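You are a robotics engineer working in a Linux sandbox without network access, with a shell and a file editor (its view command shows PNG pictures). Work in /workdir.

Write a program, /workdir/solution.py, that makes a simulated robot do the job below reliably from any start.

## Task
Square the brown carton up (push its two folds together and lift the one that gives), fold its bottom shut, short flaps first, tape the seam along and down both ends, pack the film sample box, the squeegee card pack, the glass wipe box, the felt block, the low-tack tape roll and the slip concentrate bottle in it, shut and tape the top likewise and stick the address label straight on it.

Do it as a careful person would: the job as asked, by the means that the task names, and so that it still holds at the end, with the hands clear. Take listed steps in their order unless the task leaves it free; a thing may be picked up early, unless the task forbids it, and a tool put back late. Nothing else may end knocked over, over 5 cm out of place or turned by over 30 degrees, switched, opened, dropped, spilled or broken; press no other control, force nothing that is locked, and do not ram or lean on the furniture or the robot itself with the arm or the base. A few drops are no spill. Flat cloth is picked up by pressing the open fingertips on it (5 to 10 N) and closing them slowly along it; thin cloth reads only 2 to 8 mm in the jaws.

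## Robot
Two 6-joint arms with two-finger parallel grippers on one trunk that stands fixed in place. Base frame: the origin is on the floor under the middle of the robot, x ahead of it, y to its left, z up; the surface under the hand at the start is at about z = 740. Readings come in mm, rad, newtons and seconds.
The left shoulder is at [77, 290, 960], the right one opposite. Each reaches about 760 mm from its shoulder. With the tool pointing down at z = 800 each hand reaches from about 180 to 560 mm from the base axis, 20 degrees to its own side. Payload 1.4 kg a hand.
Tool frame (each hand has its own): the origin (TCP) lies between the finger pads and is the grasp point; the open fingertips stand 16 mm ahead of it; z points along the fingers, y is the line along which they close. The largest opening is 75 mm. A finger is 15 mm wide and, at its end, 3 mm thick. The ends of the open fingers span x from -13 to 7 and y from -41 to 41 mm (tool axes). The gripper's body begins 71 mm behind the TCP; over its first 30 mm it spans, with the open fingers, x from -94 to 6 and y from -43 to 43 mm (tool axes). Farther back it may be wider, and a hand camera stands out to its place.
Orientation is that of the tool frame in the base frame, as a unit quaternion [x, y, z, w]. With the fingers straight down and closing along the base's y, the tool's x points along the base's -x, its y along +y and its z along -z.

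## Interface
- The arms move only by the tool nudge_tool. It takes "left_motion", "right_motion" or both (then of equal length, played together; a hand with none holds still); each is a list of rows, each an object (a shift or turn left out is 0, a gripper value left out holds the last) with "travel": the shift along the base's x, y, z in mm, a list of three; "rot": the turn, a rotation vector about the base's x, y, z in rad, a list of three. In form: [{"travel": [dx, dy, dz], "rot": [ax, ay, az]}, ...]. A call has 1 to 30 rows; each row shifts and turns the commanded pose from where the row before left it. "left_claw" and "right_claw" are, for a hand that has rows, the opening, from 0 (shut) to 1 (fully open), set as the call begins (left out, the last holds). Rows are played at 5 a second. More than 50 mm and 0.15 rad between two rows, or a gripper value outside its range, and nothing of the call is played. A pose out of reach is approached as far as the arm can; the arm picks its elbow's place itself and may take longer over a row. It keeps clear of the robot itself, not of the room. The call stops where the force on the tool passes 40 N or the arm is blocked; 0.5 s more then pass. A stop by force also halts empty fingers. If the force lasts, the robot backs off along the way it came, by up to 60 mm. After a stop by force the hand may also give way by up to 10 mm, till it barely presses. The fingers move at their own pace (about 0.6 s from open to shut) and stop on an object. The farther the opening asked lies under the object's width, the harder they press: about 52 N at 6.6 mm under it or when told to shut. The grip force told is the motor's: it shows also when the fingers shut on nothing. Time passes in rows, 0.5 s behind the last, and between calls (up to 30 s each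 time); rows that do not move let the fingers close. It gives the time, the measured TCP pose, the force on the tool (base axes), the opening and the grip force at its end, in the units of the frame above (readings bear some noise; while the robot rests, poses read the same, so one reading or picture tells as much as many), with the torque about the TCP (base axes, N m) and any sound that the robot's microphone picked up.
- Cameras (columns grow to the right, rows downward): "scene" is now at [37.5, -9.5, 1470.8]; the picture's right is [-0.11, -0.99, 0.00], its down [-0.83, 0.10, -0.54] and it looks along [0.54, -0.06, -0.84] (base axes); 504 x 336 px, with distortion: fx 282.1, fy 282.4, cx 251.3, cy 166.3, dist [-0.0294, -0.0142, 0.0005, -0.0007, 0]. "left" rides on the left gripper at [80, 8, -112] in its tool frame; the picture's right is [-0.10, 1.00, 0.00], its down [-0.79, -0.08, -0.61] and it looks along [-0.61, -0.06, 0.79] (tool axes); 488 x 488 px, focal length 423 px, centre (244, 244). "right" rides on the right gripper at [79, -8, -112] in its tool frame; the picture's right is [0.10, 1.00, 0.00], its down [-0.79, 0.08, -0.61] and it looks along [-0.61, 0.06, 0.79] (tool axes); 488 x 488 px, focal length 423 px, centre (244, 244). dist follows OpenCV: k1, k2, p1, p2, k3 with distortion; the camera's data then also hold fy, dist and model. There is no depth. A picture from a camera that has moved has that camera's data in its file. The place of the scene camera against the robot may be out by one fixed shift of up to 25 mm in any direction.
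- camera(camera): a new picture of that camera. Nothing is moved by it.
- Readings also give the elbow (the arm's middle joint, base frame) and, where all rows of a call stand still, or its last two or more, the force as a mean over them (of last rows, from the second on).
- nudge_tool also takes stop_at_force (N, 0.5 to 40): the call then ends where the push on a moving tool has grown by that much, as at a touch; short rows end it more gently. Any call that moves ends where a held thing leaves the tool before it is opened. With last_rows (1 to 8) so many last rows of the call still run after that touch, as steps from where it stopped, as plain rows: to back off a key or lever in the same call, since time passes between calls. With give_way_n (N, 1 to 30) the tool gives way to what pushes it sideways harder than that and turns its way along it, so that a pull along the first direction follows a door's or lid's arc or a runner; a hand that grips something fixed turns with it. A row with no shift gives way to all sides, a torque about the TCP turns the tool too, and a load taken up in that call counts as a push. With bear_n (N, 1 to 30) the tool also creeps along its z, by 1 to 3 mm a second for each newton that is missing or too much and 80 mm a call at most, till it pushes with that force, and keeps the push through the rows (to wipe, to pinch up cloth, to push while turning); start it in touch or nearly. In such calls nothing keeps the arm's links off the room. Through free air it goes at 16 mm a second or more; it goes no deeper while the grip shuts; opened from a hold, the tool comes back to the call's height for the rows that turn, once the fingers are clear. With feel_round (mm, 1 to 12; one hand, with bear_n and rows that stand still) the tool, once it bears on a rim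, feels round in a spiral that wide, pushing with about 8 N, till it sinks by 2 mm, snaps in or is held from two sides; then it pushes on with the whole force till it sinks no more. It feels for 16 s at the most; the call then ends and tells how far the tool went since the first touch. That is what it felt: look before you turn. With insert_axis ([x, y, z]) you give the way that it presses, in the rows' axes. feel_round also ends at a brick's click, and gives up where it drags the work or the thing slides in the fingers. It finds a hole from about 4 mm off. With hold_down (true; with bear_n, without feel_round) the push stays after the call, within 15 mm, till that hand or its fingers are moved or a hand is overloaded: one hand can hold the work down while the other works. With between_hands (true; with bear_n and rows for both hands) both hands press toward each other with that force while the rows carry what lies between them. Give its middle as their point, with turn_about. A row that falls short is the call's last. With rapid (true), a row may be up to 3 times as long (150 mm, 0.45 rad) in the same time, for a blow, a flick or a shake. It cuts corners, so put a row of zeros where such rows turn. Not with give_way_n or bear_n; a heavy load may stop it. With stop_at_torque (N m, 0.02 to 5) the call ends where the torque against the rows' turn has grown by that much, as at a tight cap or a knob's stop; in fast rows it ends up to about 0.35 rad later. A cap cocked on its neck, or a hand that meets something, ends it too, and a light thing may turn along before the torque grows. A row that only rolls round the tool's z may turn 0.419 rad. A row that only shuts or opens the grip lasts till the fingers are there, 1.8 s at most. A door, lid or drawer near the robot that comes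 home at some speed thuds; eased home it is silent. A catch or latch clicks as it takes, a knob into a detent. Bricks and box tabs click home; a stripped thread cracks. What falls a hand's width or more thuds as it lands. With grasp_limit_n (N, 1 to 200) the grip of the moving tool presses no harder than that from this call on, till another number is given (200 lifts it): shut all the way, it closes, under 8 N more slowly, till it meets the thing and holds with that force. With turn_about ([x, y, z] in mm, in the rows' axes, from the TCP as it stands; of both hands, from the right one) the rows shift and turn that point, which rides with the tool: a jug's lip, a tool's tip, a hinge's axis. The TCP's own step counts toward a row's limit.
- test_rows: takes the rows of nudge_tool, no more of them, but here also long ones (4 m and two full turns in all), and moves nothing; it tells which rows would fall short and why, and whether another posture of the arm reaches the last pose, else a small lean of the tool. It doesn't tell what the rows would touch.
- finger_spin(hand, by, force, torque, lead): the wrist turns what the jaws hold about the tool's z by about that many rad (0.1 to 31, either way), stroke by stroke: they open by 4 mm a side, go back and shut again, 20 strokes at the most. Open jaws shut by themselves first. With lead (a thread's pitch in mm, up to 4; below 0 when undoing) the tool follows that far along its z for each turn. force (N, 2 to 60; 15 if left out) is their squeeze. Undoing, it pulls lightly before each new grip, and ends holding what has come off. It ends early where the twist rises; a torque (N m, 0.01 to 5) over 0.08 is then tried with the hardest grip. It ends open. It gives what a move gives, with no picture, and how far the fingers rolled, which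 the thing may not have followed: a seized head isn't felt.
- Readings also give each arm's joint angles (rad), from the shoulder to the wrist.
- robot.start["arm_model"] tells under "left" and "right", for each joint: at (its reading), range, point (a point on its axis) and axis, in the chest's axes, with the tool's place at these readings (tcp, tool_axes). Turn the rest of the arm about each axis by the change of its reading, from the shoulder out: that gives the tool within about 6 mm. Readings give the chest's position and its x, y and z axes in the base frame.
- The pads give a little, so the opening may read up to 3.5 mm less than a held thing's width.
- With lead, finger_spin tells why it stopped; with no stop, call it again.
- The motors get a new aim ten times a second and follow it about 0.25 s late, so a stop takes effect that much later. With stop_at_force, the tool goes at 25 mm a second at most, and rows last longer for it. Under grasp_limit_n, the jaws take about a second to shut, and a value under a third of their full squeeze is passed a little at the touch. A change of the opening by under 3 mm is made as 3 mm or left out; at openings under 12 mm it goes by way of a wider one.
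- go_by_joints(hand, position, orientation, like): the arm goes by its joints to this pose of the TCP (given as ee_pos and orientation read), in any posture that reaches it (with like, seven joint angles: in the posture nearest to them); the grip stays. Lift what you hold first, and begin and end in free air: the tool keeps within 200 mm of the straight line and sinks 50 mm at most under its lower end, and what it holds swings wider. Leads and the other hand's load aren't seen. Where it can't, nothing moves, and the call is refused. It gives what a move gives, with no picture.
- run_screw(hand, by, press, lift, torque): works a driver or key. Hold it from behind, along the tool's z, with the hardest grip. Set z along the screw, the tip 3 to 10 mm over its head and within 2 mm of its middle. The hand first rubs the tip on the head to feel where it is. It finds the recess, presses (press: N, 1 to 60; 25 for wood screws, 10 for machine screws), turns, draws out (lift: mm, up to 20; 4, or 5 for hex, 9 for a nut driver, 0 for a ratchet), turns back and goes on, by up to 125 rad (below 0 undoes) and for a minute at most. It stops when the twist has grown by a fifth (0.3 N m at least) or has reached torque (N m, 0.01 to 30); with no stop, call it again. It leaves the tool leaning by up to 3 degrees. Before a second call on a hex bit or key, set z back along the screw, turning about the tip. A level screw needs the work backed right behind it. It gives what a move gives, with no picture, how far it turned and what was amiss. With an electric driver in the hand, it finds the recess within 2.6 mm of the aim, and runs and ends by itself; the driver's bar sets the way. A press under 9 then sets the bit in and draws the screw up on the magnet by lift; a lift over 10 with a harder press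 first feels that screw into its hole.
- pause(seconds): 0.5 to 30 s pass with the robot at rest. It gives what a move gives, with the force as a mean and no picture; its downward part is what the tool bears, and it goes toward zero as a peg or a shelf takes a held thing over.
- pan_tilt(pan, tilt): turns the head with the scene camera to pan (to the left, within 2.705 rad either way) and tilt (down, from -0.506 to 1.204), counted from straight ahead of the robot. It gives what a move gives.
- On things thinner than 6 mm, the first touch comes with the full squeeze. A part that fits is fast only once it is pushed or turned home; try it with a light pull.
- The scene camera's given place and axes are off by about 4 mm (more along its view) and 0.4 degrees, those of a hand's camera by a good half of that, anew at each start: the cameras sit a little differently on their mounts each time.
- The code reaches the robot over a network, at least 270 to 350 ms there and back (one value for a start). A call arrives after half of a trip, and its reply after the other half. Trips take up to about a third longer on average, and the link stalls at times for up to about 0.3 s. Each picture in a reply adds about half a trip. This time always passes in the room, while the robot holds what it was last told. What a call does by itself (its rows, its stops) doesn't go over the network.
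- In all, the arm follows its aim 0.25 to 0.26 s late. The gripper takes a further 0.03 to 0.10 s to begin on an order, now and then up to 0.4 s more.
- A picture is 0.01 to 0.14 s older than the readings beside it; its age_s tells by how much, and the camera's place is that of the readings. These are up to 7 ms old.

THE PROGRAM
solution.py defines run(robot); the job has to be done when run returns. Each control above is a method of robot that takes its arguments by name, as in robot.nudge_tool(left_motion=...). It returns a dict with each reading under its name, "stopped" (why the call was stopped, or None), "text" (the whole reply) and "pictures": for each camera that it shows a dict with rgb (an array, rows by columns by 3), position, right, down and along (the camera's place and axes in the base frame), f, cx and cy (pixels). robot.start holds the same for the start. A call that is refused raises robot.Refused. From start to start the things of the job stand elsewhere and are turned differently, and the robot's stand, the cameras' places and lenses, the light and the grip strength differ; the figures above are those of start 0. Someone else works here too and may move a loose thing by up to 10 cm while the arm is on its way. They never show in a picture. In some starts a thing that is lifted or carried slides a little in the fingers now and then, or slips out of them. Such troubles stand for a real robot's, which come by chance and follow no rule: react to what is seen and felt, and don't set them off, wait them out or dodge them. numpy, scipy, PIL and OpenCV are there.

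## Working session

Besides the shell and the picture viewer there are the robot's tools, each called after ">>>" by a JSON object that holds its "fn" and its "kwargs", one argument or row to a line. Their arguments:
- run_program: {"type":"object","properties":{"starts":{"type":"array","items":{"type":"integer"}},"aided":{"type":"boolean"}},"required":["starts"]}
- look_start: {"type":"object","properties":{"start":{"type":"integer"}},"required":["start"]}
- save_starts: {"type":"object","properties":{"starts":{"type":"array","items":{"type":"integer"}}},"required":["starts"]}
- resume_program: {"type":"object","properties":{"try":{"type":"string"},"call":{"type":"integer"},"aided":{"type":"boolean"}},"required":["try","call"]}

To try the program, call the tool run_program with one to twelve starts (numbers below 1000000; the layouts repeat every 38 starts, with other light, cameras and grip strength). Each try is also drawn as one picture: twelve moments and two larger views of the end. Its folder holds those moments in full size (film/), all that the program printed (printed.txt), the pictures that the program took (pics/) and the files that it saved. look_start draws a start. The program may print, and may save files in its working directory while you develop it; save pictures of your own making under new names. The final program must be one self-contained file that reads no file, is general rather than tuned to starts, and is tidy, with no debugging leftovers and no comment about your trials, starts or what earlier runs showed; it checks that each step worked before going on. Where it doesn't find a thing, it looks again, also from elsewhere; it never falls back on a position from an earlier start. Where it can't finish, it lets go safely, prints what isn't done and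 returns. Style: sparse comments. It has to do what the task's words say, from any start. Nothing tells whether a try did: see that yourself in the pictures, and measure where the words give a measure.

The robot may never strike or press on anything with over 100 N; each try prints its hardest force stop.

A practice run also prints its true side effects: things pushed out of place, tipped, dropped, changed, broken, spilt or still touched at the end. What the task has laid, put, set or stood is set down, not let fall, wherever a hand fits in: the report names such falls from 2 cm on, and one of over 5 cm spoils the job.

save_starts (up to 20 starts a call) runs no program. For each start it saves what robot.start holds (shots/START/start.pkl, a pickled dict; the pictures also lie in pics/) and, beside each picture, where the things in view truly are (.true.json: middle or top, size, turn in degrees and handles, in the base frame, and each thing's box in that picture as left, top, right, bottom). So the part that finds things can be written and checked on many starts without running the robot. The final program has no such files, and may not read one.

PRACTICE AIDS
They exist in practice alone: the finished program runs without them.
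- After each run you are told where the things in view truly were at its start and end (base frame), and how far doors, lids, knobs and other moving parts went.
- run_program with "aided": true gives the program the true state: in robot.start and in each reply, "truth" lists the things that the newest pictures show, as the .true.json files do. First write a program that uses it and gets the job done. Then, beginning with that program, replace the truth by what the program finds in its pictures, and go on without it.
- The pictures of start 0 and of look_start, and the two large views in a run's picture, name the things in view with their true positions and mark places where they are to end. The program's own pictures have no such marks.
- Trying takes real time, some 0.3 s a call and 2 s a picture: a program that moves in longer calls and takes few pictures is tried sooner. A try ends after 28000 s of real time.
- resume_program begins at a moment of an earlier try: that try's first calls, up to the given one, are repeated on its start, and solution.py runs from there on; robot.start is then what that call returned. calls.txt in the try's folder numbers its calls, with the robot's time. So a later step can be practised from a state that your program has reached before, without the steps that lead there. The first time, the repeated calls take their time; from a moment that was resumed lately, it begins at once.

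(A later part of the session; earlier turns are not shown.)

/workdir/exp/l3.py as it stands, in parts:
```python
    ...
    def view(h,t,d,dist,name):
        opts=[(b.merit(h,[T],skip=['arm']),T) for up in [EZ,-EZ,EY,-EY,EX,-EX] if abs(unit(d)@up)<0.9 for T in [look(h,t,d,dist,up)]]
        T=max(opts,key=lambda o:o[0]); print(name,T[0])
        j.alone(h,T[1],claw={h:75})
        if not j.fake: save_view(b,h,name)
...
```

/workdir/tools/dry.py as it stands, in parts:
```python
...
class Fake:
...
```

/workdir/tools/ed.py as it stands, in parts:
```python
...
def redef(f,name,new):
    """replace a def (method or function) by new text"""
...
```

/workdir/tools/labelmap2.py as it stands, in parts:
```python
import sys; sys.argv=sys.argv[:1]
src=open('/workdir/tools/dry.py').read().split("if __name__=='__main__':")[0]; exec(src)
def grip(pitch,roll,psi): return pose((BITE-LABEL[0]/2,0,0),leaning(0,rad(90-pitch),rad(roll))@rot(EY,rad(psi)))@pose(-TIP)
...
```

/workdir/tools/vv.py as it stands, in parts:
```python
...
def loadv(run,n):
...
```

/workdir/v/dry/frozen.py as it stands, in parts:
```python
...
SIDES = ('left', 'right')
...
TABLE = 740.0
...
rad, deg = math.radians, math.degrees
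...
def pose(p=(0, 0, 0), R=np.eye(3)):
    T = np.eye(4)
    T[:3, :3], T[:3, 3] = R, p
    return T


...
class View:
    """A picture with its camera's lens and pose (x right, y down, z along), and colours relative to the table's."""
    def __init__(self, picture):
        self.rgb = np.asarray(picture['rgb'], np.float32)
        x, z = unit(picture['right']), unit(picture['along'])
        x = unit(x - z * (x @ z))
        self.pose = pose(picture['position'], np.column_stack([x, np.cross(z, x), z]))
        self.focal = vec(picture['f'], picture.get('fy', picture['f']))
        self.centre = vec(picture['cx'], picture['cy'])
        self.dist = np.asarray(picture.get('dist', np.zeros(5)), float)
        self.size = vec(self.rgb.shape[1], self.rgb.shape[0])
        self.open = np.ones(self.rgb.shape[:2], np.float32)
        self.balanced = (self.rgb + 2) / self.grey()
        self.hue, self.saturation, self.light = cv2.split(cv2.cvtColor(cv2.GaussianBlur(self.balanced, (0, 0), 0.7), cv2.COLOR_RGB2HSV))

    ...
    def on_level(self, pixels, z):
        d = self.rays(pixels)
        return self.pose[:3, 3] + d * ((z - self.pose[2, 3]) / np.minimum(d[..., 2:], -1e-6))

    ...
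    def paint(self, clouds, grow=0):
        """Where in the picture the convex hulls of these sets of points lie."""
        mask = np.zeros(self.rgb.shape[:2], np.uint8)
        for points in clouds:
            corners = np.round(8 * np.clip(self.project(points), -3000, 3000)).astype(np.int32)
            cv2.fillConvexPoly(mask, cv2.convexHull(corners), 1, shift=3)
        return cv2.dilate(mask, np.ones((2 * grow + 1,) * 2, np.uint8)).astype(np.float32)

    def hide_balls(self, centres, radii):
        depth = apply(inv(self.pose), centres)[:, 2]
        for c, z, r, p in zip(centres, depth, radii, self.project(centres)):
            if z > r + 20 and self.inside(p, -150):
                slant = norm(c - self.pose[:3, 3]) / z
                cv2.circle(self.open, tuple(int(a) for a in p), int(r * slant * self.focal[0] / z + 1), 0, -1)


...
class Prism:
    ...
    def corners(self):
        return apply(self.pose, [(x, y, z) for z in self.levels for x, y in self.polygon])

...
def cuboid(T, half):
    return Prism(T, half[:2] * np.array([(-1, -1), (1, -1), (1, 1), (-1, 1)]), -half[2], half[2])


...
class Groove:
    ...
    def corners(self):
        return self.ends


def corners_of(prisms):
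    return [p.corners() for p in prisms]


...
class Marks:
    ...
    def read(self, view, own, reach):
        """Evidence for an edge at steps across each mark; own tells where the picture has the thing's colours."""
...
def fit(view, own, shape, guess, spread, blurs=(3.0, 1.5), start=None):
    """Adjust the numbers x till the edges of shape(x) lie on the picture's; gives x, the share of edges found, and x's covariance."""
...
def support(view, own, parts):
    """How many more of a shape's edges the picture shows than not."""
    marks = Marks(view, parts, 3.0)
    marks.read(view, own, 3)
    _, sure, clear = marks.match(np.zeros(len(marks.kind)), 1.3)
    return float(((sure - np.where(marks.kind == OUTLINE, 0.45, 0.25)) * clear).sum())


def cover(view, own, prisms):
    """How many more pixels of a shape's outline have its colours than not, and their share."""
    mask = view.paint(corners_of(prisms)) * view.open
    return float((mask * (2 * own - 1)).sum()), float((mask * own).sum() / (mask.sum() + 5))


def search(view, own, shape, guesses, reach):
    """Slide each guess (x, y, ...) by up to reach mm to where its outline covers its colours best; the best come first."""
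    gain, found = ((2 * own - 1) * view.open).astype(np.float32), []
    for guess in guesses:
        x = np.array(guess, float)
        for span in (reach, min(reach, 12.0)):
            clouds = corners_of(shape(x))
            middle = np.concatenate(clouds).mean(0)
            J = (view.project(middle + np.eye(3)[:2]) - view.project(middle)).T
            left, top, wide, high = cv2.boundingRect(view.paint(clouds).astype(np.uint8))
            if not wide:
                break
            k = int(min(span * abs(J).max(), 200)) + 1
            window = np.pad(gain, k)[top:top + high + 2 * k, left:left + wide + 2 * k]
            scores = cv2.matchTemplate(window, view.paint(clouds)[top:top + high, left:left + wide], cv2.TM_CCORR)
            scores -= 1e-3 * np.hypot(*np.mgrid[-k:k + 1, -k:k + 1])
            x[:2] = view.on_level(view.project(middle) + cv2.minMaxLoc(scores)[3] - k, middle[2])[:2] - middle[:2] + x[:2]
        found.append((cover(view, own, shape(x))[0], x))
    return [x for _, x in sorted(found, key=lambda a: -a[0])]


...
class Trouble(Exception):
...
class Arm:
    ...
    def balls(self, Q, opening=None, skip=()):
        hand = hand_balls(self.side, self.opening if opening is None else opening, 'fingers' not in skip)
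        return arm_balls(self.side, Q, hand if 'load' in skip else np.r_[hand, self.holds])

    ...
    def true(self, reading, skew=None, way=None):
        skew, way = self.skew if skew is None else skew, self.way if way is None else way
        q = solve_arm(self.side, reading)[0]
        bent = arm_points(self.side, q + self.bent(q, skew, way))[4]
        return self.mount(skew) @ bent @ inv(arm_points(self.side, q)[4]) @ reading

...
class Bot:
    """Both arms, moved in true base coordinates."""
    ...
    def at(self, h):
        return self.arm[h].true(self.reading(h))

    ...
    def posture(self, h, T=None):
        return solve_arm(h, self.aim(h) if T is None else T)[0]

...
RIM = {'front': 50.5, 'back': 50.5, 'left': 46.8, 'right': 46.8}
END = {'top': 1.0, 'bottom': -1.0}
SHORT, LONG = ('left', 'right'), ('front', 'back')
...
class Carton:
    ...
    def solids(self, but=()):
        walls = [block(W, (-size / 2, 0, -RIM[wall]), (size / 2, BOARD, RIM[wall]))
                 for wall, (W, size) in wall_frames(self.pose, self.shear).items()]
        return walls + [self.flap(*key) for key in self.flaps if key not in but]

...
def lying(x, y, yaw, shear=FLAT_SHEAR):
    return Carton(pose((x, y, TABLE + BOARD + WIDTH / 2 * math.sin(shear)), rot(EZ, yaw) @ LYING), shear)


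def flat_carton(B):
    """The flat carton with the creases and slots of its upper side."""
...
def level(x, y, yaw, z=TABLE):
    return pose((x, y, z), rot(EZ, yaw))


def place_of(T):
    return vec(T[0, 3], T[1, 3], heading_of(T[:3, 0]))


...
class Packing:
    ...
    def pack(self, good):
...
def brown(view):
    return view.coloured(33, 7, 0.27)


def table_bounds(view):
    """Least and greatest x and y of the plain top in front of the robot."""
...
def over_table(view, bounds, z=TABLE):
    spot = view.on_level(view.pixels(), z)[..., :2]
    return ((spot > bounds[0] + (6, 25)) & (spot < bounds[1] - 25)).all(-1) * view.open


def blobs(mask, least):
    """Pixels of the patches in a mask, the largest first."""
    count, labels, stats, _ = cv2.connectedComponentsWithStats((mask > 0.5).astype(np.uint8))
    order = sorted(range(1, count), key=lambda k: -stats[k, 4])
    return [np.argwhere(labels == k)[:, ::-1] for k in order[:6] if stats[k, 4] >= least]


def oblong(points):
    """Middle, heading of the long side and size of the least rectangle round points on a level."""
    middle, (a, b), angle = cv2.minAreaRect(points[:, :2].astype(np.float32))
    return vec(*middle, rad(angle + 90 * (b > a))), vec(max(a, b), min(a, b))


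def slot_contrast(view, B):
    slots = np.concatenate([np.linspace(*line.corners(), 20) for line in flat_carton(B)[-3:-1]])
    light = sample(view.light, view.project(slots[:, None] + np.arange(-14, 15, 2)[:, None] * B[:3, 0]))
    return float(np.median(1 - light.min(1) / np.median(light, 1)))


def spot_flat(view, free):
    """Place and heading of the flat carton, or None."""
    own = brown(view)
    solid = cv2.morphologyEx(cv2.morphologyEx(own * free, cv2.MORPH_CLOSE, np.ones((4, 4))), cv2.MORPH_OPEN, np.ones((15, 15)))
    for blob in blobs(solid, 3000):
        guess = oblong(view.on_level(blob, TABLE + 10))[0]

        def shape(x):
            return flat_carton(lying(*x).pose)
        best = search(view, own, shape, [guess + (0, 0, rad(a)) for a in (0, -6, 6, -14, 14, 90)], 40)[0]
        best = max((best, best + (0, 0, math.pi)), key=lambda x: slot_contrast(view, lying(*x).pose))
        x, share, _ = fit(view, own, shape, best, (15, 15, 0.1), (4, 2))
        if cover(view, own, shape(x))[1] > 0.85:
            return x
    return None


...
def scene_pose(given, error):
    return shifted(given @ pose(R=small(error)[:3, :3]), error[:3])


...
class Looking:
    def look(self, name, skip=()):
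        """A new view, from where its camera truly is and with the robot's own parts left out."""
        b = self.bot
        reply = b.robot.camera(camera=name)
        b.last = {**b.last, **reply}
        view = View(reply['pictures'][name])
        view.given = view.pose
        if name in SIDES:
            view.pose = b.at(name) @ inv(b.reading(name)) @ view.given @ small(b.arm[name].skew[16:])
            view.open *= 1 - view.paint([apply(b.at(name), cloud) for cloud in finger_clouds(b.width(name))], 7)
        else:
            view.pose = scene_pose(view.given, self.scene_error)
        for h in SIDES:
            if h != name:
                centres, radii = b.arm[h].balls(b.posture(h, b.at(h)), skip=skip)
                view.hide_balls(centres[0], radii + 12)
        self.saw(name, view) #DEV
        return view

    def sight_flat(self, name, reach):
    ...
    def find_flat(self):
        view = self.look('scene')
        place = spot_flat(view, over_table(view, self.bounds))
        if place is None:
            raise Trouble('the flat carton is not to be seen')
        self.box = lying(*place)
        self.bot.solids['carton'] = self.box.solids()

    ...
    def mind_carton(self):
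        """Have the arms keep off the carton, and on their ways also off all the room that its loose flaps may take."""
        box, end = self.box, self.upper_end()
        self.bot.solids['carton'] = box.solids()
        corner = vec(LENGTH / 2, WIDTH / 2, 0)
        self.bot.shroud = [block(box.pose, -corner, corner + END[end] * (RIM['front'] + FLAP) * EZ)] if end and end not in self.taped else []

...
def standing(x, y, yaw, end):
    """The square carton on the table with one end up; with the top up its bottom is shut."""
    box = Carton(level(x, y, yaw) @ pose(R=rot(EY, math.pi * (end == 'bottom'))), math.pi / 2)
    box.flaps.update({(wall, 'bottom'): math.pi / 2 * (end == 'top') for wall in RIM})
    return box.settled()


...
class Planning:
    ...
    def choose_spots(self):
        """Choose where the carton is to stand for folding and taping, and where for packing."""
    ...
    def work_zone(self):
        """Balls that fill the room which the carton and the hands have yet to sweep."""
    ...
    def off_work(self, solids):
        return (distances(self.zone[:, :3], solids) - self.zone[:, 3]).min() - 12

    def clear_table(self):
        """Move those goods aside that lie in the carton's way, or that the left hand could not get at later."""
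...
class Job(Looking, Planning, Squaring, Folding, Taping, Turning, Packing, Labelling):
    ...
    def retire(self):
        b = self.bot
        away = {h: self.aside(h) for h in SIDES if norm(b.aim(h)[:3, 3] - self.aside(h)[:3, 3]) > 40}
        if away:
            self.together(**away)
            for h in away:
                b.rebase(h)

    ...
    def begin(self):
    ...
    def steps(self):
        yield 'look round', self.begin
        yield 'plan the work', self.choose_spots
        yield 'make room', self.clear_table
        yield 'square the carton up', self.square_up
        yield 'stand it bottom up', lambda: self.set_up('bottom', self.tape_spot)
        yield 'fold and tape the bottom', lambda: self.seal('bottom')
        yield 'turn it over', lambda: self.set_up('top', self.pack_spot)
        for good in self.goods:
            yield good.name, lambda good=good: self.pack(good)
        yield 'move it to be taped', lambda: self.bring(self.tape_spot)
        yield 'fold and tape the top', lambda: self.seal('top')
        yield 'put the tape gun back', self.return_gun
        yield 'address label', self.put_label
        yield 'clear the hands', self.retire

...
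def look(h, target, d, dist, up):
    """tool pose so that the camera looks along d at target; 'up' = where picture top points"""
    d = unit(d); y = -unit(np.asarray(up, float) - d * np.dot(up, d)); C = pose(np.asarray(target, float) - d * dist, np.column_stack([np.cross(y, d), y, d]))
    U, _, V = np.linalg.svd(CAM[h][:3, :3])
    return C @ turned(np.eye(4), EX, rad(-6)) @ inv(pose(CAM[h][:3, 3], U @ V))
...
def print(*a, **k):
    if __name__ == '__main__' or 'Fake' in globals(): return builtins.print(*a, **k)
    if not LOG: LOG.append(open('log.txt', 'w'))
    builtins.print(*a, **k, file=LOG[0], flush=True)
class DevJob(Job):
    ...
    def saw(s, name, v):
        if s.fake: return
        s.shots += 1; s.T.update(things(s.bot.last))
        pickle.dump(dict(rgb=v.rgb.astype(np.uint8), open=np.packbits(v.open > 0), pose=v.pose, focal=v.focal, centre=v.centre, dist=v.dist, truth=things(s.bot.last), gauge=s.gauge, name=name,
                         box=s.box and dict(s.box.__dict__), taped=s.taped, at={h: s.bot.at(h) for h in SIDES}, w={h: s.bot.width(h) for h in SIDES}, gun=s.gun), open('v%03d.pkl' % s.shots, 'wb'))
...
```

```bash
cd /workdir; cp -r src bak/src_ctx11a; tools/e <<'E'
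sub('cam','''        self.open = np.ones(self.rgb.shape[:2], np.float32)
''','''        self.open, self.worktop = np.ones((2, *self.rgb.shape[:2]), np.float32)
''')
sub('see','''    gain, found = ((2 * own - 1) * view.open).astype(np.float32), []''','''    gain, found = np.minimum((2 * own - 1) * view.open, view.worktop).astype(np.float32), []''')
sub('see','''found.append((cover(view, own, shape(x))[0], x))''','''found.append(((view.paint(corners_of(shape(x))) * gain).sum(), x))''')
redef('see','cover','''def cover(view, own, prisms):
    """The share of a shape's outline that has its colours."""
    mask = view.paint(corners_of(prisms)) * view.open
    return float((mask * own).sum() / (mask.sum() + 5))
''')
import re,glob
for f in glob.glob('/workdir/src/*.py')+glob.glob('/workdir/tools/*.py'):
    s=open(f).read(); t=re.sub(r'(cover\((?:[^()]|\((?:[^()]|\((?:[^()]|\([^()]*\))*\))*\))*\))\[1\]',r'\1',s)
    if t!=s: open(f,'w').write(t)
redef('find','spot_flat','''def spot_flat(view):
    """Place and heading of the flat carton, or None."""
    own = brown(view)
    solid = cv2.morphologyEx(cv2.morphologyEx(own * view.worktop, cv2.MORPH_CLOSE, np.ones((4, 4))), cv2.MORPH_OPEN, np.ones((15, 15)))

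    def shape(x):
        return flat_carton(lying(*x).pose)
    fits = []
    for blob in blobs(solid, 3000)[:2]:
        guess = oblong(view.on_level(blob, TABLE + 10))[0]
        for x in search(view, own, shape, [guess + (0, 0, rad(a)) for a in (0, -6, 6, -14, 14, 90)], 40)[:3]:
            x = max((x, x + (0, 0, math.pi)), key=lambda x: slot_contrast(view, lying(*x).pose))
            fits.append(fit(view, own, shape, x, (15, 15, 0.1), (6, 3, 1.5)))
    x, share, _ = max(fits, key=lambda f: support(view, own, shape(f[0])), default=(None, 0, None))
    return x if share > 0.6 and cover(view, own, shape(x)) > 0.85 else None
''')
sub('sight','''        view = self.look('scene')
        place = spot_flat(view, over_table(view, self.bounds))
''','''        place = spot_flat(self.look('scene'))
''')
sub('sight','''        self.saw(name, view) #DEV
''','''        if self.bounds is not None:
            view.worktop = over_table(view, self.bounds)
        self.saw(name, view) #DEV
''')
E
grep -n "cover(" src/*.py | cut -c1-150 | grep '\[' ; cat > tools/flattest.py <<'E'
import sys
exec(open('/workdir/tools/vv.py').read().split('def edges')[0])
for s in range(38):
    S=pickle.load(open('/workdir/shots/%d/start.pkl'%s,'rb')); v=View(S['pictures']['scene'])
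    class R: start=S
    b=Bot(R)
    for h in SIDES:
        c,r=b.arm[h].balls(b.posture(h,b.at(h))); v.hide_balls(c[0],r+12)
    v.worktop=over_table(v,table_bounds(v)); x=spot_flat(v)
    T={t['name']:t for t in json.load(open('/workdir/shots/%d/pics/000_scene.true.json'%s))['things']}; c=T.get('brown carton')
    print(s,None if x is None else ((x-place_of(level(*c['centre'][:2],rad(c['yaw']))@pose((75,0,0))))*(1,1,57.3)).round() if c else 'n/a',end='; ')
for r in ('069_start41','069_start38','069_start40','061_start15'):
    v=loadv('runs/'+r,2); v.worktop=over_table(v,table_bounds(v)); print(r,spot_flat(v))
E
python3 tools/flattest.py
```

```text
src/sight.py:257:        x, share, _ = max(fits, key=lambda f: f[1] + cover(view, own, shape(f[0])))
0 [ 10.   8. 540.]; 1 None; 2 None; 3 None; 4 None; 5 [ -1.  -5. 360.]; 6 [  2.  18. 360.]; 7 [ 19.  -2. 360.]; 8 [ -9.  -8. 360.]; 9 None; 10 None; 11 [ -6.  12. 360.]; 12 [-19.   9. 359.]; 13 [-18.  -4. 360.]; 14 [ -2.   9. 361.]; 15 [-19.  -7. 181.]; 16 None; 17 None; 18 None; 19 None; 20 [ -9.   6. 360.]; 21 n/a; 22 None; 23 [  3.  21. 360.]; 24 [-17.  -3. 181.]; 25 None; 26 None; 27 [  1.  16. 360.]; 28 [-12.  -6. 360.]; 29 [  9.  22. 360.]; 30 None; 31 None; 32 [  2.  14. 360.]; 33 [6. 4. 0.]; 34 [  5.  13. 360.]; 35 None; 36 None; 37 [  6.  14. 360.]; 069_start41 [500.1 -93.9   4.6]
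069_start38 [ 463.3 -204.7    4.7]
069_start40 [441.2 -93.9   4.7]
061_start15 [427.  -43.8   4.7]
```

```bash
cd /workdir; cat src/fold.py
```

```text
# ---------------------------------------------------------------- folding

RIDGES = np.array([(-44, 12, -46), (-44, -12, -46), (4, 17, -46), (4, -17, -46)], float)


def pointed(point, R, contact=TIP):
    return pose(np.asarray(point, float) - R @ contact, R)


def leaning(heading, lean, roll=0.0):
    """Tool axes with the fingers leant from straight down towards a heading; the camera is on top at no roll."""
    d = vec(math.cos(heading), math.sin(heading), 0)
    return facing(d * math.sin(lean) - EZ * math.cos(lean), d * math.cos(lean) + EZ * math.sin(lean)) @ rot(EZ, roll)


def sole_path(C, heading, roll, angles):
    """Poses that bear down on a flap's free edge with a flank of the shut fingers; heading 0 is tips inward."""
    toes = math.copysign(1, math.cos(heading))
    R = leaning(heading - math.pi / 2, rad(55), roll)
    ridges = RIDGES @ R.T
    rise = np.arctan2(ridges[:, 2], toes * ridges[:, 1])
    ridge = unit(RIDGES[np.argmin(rise)])
    reach = abs(math.cos(rise.min())) / max(abs((R @ ridge)[1]), 0.5)
    for angle in angles:
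        slope = rad(np.interp(angle, (0, 15, 35), (16, 10, 0)))
        want = -toes * slope + rad(np.interp(angle, (65, 95), (0, 13 * (toes > 0))))
        contact = TIP + ridge * 26 * reach + vec(5 * np.sign(ridge[0]), 3 * np.sign(ridge[1]), -2)
        T = pointed(rot(EX, rad(angle)) @ (0, BOARD, FLAP), rot(EX, toes * (want - rise.min())) @ R, contact)
        yield C @ T, contact, C[:3, :3] @ (0, -math.tan(slope), -1)


class Folding:
    def choose(self, options, what, least=0.0):
        """The best of (score, ...) options; one that was tried before yields to others that are nearly as good."""
        def name(option):
            return (what, *[a for a in option[1:] if isinstance(a, (int, str))])
        options = list(options)
        best = max((o for o in options if o[0] >= least), key=lambda o: o[0] - 4 * self.tried[name(o)], default=None)
        if best is None:
            print('   best', max([o[0] for o in options], default=None)) #DEV
            raise Trouble('found no way to ' + what)
        self.tried[name(best)] += 1
        print('   choose', what, [round(float(a), 1) if isinstance(a, float) else a for a in best if isinstance(a, (int, float, str))]) #DEV
        return best[1:]

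    def aside(self, h):
        return pose((210, SIGN[h] * 470, 1010), facing((0.25, 0, -1), -EX))

    def alone(self, h, T, **how):
        """Bring one hand to T with the other out of its way."""
        b, o = self.bot, OTHER[h]
        near = b.gaps(h, b.posture(h, T), skip=[*b.solids, 'table'])[0] < 90
        b.travel(**{h: T}, **({o: self.aside(o)} if near else {}), **how)

    def together(self, **how):
        try:
            self.bot.travel(**how)
        except Trouble:
            self.bot.travel(left=self.aside('left'))
            self.bot.travel(**how)

    def pinches(self, end, goals):
        """Ways to pinch the upper flap at one end of the lying carton and to stand it at one of the (cost, pose) goals."""
        b, box = self.bot, self.box
        wall = max(LONG, key=lambda w: box.crease(w, end)[2, 3])

        def pinch(tilt, slant, along, side):
            return box.crease(wall, end, -tilt) @ pose((along, BOARD / 2, 55), facing((math.sin(slant), 0, -math.cos(slant)), side * EX))

        def way(start, goal):
            inward = -(goal @ inv(box.pose) @ box.crease(wall, end))[:3, 1]
            A, B = shifted(start, 45 * EZ), shifted(goal, 30 * EZ + 25 * inward)
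            return [shifted(blend(A, B, t), 45 * math.sin(math.pi * t) * EZ) for t in np.linspace(0, 1, 9)] + [shifted(goal, 12 * EZ + 18 * inward)]
        goals = [(cost, goal) for cost, goal in goals if norm(rotvec(goal @ inv(box.pose))) < 2.1]
        for h, tilt, slant, along, side in itertools.product(SIDES, (15, 25), range(-60, 61, 15), (-40, 0, 40), (1, -1)):
            grip, held = pinch(rad(tilt), rad(slant), along, side), inv(box.pose) @ pinch(0, rad(slant), along, side)
            first = min(b.merit(h, [grip], skip=['carton', 'arm']), b.merit(h, [grip @ pose((0, 0, -55))], opening=60, skip=['arm']))
            for cost, goal in goals if first > 0 else []:
                path = [T @ held for T in way(grip @ inv(held), goal)]
                score = min(first, b.merit(h, path + [goal @ held @ pose((0, 0, -40))], skip=['carton', 'arm']))
                yield score - 0.1 * (tilt - 15) - 0.03 * abs(along) - cost, h, tilt, slant, along, grip, held, path, goal

    def stand_up(self, end, goals):
        b, box = self.bot, self.box
        h, tilt, _, _, grip, held, path, goal = self.choose(self.pinches(end, goals), 'stand the carton up', -8)
        arm = b.arm[h]
        astride = shifted(grip, -0.9 * tilt * EZ)
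        self.alone(h, astride @ pose((0, 0, -55)), claw={h: 60})
        if self.stirred():
            return
        b.settle(h)
        b.move(**{h: astride}, speed=60)
        b.move(**{h: grip}, claw={h: 0}, least=3, rest=2)
        self.note('pinched w%.1f' % b.width(h)) #DEV
        if not 0.5 < b.width(h) < 8:
            b.move(claw={h: 60}, rest=2)
            b.move(**{h: astride @ pose((0, 0, -55))})
            raise Trouble('the flap is not in the fingers')
        arm.grasp(1.0, inv(held)[:3, 3], arm.holds, 60)
        b.move(**{h: path[:-1]}, speed=110, spin=0.45, rest=2)
        self.note('path') #DEV
        b.move(**{h: [path[-1], shifted(goal, -4 * EZ) @ held]}, speed=35)
        self.note('down') #DEV
        arm.release()
        b.move(claw={h: 30}, rest=2)
        self.note('open') #DEV
        b.move(**{h: [goal @ held @ pose((0, 0, -40)), shifted(goal @ held @ pose((0, 0, -50)), 15 * EZ)]}, speed=70)
        self.resurvey([box.moved(goal), box.moved(box.pose)])

    def soles(self, wall, end, hands, shifts):
        """Ways to fold a flap inward, each with its score."""
        b, box = self.bot, self.box
        angles = np.linspace(deg(box.flaps[wall, end]), 86, 10)
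        rest = {'carton': box.solids(but=[(wall, end)] + [(w, end) for w in RIM if box.flaps[w, end] > rad(30 if wall in LONG else 70)])}
        for h, shift, heading, roll in itertools.product(hands, shifts, (0, 20, -20, 180, 160, 200), range(-90, 91, 30)):
            C = shifted(box.crease(wall, end), shift * self.seam(end)[:3, 0])
            steps = list(sole_path(C, rad(heading), rad(roll), angles))
            sweep = [shifted(steps[0][0], 30 * EZ)] + [T for T, _, _ in steps[::3]]
            score = b.merit(h, sweep, skip=['arm'], opening=0, instead=rest)
            yield score - 10 * abs(math.sin(rad(heading))) - 0.04 * (abs(roll) + abs(shift)), h, shift, heading, roll, sweep, steps

    def pins(self, wall, end, beside):
        """Ways to hold a flap down with the left fingertips while the one on the wall beside is folded."""
        b, box = self.bot, self.box
        C, leftward = box.crease(wall, end), self.seam(end)[:3, 0]
        away = np.sign(C[:3, 0] @ (leftward if wall in LONG else C[:3, 3] - box.crease(beside, end)[:3, 3]))
        rest = {'carton': box.solids(but=[(wall, end)])}
        angles = np.linspace(min(box.flaps[wall, end], rad(85)), math.pi / 2, 3)
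        for out, veer, lean, roll in itertools.product((65, 85) if wall in LONG else (20, 32), (0, 20, -20), (15, 30, 45, 55), (180, 135, 225, 90, -90)):
            R = leaning(heading_of(-leftward) + rad(veer), rad(lean), rad(roll))
            poses = [pointed(apply(box.crease(wall, end, a), (away * out, BOARD, 50)), R) for a in angles]
            poses = [shifted(poses[0], z * EZ) for z in (60, 15)] + poses
            yield b.merit('left', poses[::2], skip=['arm', 'fingers'], opening=0, instead=rest) - 0.03 * lean, out, veer, lean, roll, poses

    def pairs(self, soles, pins, besides=()):
        """Ways to fold a flap with the right hand while the left one, also clear of some poses besides, pins another."""
        b = self.bot
        soles, pins = (sorted(options, key=lambda o: -o[0])[:n] for options, n in ((soles, 20), (pins, 50)))
        down, up = (b.arm['left'].balls(np.array([b.posture('left', o[-1][k]) for o in pins]), 0) for k in (-1, 0))
        for score, _, *way, sweep, steps in soles:
            right = [b.arm['right'].balls(b.posture('right', T), 0) for T in [*sweep, *besides]]
            room = np.min([ball_gaps(down, r) for r in right] + [ball_gaps(up, right[-1 if besides else 0])], 0) - 8
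            for (own, *how, poses), gap in zip(pins, room):
                yield min(score, own, gap) + 0.1 * min(own, gap, 25), *way, *how, sweep, steps, poses

    def pin(self, poses, force):
        b = self.bot
        b.move(left=poses[1], speed=80)
        b.settle('left', within=2)
        b.move(left=poses[2:], press={'left': -force * EZ}, speed=35)
        self.note('pinned') #DEV

    def unpin(self, poses):
        self.bot.move(left=poses[1::-1], press={'left': np.zeros(3)}, speed=80)

    def bear(self, h, steps, force):
        """Bring a flap down under the hand's flank; gives the poses passed, which are all unless it jammed or was missed."""
        b = self.bot
        b.settle(h, within=2.5)
        b.move(**{h: steps[0][0]}, speed=50)
        for begin, end in ((1, 3), (3, 5), (5, 7), (7, 10)):
            b.arm[h].contact = steps[end - 2][1]
            stop = b.move(**{h: [T for T, _, _ in steps[begin:end]]}, press={h: force * steps[end - 1][2]}, speed=35)
            self.note('press') #DEV
            if stop or not -28 < b.error(h)[2] < 22:
                return [T for T, _, _ in steps[:end - 1]]
        return [T for T, _, _ in steps]

    def ease(self, h, passed, above):
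        back = passed[-2:2:-1] + [shifted(passed[min(2, len(passed) - 1)], 15 * EZ), above]
        self.bot.move(**{h: back}, press={h: np.zeros(3)}, speed=90)
        self.bot.arm[h].contact = TIP

    def fold_short(self, wall, end, dwell):
        b = self.bot
        h, *_, sweep, steps = self.choose(self.soles(wall, end, SIDES, [0]), 'fold a short %s flap' % end, -8)
        self.alone(h, sweep[0], claw={h: 0})
        if not self.stirred():
            passed = self.bear(h, steps, 5.5)
            if len(passed) == len(steps):
                b.pause(dwell)
                self.box.flaps[wall, end] = rad(50)
            self.ease(h, passed, sweep[0])

    def long_ways(self, wall, end, pins, besides=()):
        return self.pairs(self.soles(wall, end, ['right'], (-15, -45, -70)), pins, besides)

    def fold_long(self, end, near, first, second):
        """Fold both long flaps with the right hand, while the left pins the near short flap and then the first long one."""
        b, box = self.bot, self.box
        what = 'fold the long %s flaps' % end
        *_, sweep, steps, pin = self.choose(self.long_ways(first, end, self.pins(near, end, first)), what, -8)
        self.together(left=pin[0], right=sweep[0], claw={'left': 0, 'right': 0})
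        if self.stirred():
            return
        self.pin(pin, 3.5)
        passed = self.bear('right', steps, 8.0)
        self.unpin(pin)
        if len(passed) == len(steps):
            box.flaps.update({(first, end): rad(90), (near, end): rad(90)})
            self.survey()
            pin = self.choose(self.long_ways(second, end, self.pins(first, end, second), sweep), what, -8)[-1]
            b.travel(left=pin[0])
            self.pin(pin, 6.5)
            self.ease('right', passed, sweep[0])
            self.survey()
            *_, sweep, steps, _ = self.choose(self.long_ways(second, end, [(25, pin[-1:])]), what, -8)
            b.travel(right=sweep[0])
            passed = self.bear('right', steps, 8.0)
            if len(passed) == len(steps):
                b.pause(15)
                box.flaps[second, end] = rad(52)
            self.unpin([pin[0], shifted(pin[1], 10 * EZ)])
            box.flaps[first, end] = rad(52)
        self.ease('right', passed, sweep[0])

    def straddles(self, wall, end, depth):
        b, box = self.bot, self.box
        C, rest = box.crease(wall, end), {'carton': [box.flap(w, end) for w in LONG]}
        for h, side, lean in itertools.product(SIDES, (1, -1), range(-45, 46, 5)):
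            R = facing((math.sin(rad(lean)), 0, -math.cos(rad(lean))), side * EX)
            poses = [C @ pointed((0.5 * depth * math.tan(rad(lean)), -15, z), R) for z in (65, 20, 0, -depth)]
            score = b.merit(h, poses, skip=['carton', 'arm'], opening=60)
            if score > -10:
                yield min(score, b.merit(h, poses, skip=['arm'], opening=60, instead=rest) + 8) - 0.1 * abs(lean), h, lean, poses

    def break_crease(self, wall, end, depth, gap, dwell):
        """With a finger each side of the wall, bend the flap well past level so that it stays down."""
        b, box = self.bot, self.box
        h, _, (above, touch, level, deep) = self.choose(self.straddles(wall, end, depth), 'set the %s %s flap' % (wall, end), -8)
        self.alone(h, above, claw={h: 60})
        if self.stirred():
            return
        b.settle(h, within=2)
        b.move(**{h: [touch, level]}, press={h: -7 * EZ}, speed=50)
        self.note('level') #DEV
        if b.error(h)[2] < 15:
            b.move(**{h: deep}, press={h: -6 * EZ}, speed=40)
            self.note('deep') #DEV
            b.move(**{h: shifted(deep, 8 * box.crease(wall, end)[:3, 1])}, claw={h: gap}, press={h: -4 * EZ}, least=2, rest=2)
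            self.note('squeezed') #DEV
            b.pause(dwell)
            b.move(**{h: deep}, claw={h: 60}, least=2, rest=1)
            box.flaps[wall, end] = rad(87)
        b.move(**{h: [level, above]}, press={h: np.zeros(3)}, speed=90)
```

```bash
cd /workdir; tools/e <<'E'
sub('sight','''        upper = [(wall, end) for wall in RIM for end in END if END[end] * R[2, 2] > 0.5 and end not in self.taped]
''','''        upper = [(wall, end) for wall in RIM for end in END if END[end] * R[2, 2] > 0.5 and end not in self.taped
                 and (wall in LONG or min(box.flaps[w, end] for w in LONG) < rad(35))]
''')
sub('sight',"(0.65 if 'top' in self.taped else 0.8)","(0.62 if self.taped else 0.8)")
sub('sight','''        sightings = [(0, 'scene', self.sight_flat('scene', 10))]
''','''        sightings = [(0, 'scene', self.sight_flat('scene', 10))]
''')
sub('sight','''            seen.camera = lambda error: scene_pose(view.given, error)
''','''            seen.camera = lambda error: scene_pose(view.given, error)
            if not seen.good:
                raise Trouble('the flat carton is not to be seen clearly')
''')
E
cat > tools/drygoods.py <<'E'
"""drygoods.py layouts: clearing + packing only; draws v/g_N.png"""
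import sys,os
args=sys.argv[1:]; sys.argv=sys.argv[:1]
exec(open('/workdir/tools/dry.py').read())
COL=[(200,200,0),(0,220,220),(0,130,255),(255,60,0),(120,170,210),(0,180,0)]
def draw(j,title):
    im=np.full((330,540,3),255,np.uint8); k=0.38
    def px(p): return np.round(np.c_[270-k*np.asarray(p)[:,1],330-k*(np.asarray(p)[:,0]-50)]).astype(np.int32)
    def poly(pts,c,f=True):
        h=cv2.convexHull(px(pts)); cv2.fillConvexPoly(im,h,c) if f else cv2.polylines(im,[h],True,c)
    (a,b),(c,d)=j.bounds; poly([(a,b),(a,d),(c,b),(c,d)],(235,235,235))
    for z in getattr(j,'zone',[]): cv2.circle(im,tuple(px([z])[0].tolist()),int(k*z[3]),(200,215,230),-1)
    for n,g in j.bot.solids.items():
        for s in g:
            if n not in [x.name for x in j.goods]: poly(cuboid(*s).corners(),(90,90,90),False)
    for g,c in zip(j.goods,COL):
        if g.name not in j.done: poly(cuboid(*g.solid()).corners(),c)
    for r in (480,620): cv2.circle(im,tuple(px([(60,300)])[0].tolist()),int(k*r),(150,150,150))
    cv2.putText(im,title,(3,12),0,0.45,(0,0,200)); return im
for a in args:
    F=Fake(a); t=time.time(); j=DevJob(F); ims=[]; res='ok'
    try:
        j.begin(); j.choose_spots(); j.zone=j.work_zone(); ims.append(draw(j,a+' start')); j.clear_table(); ims.append(draw(j,a+' cleared')); t1=F.t
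        left=[g.name for g in j.goods if j.off_work([g.solid()])<0]
        if left: res='INZONE %s'%left
        j.done+=['look round']; j.box=standing(*j.pack_spot,'top'); j.taped={'bottom'}; j.mind_carton(); j.retire()
        for g in j.goods: j.pack(g); j.done.append(g.name)
    except Trouble as e: res='TROUBLE %s'%e
    ims.append(draw(j,a+' '+res)); ims+=[ims[-1]]*(3-len(ims)); cv2.imwrite('/workdir/v/g_%s.png'%a,np.hstack(ims))
    print('RESULT',a,res,'%d calls %.0f s cpu %.0f'%(F.n,F.t,time.time()-t))
E
mkdir -p v/dg; (for a in 5 6 7 16 17; do python3 tools/drygoods.py $a > v/dg/$a.txt 2>&1; done) & (for a in 21 22 25 27 30; do python3 tools/drygoods.py $a > v/dg/$a.txt 2>&1; done); wait; grep -h RESULT v/dg/*.txt; python3 - <<'E'
import cv2,numpy as np
for n,L in (('a',(5,6,7,16,17)),('b',(21,22,25,27,30))): cv2.imwrite('/workdir/v/%s.png'%n,np.vstack([cv2.imread('/workdir/v/g_%d.png'%a)[:,:1080] for a in L]))
E
```

```text
RESULT 16 TROUBLE found no way to reach the glass wipe box 69 calls 125 s cpu 18
RESULT 17 TROUBLE found no way to put the glass wipe box down 20 calls 48 s cpu 11
RESULT 21 TROUBLE found no way to reach the glass wipe box 58 calls 106 s cpu 16
RESULT 22 TROUBLE found no way to reach the glass wipe box 56 calls 111 s cpu 15
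RESULT 25 TROUBLE found no way to reach the film sample box 80 calls 175 s cpu 23
RESULT 27 TROUBLE found no way to reach the film sample box 101 calls 215 s cpu 19
RESULT 30 TROUBLE found no way to reach the film sample box 81 calls 172 s cpu 15
RESULT 5 TROUBLE found no way to reach the glass wipe box 21 calls 37 s cpu 10
RESULT 6 TROUBLE found no way to reach the felt block 75 calls 172 s cpu 15
RESULT 7 TROUBLE no free way for the left arm 86 calls 180 s cpu 32
```

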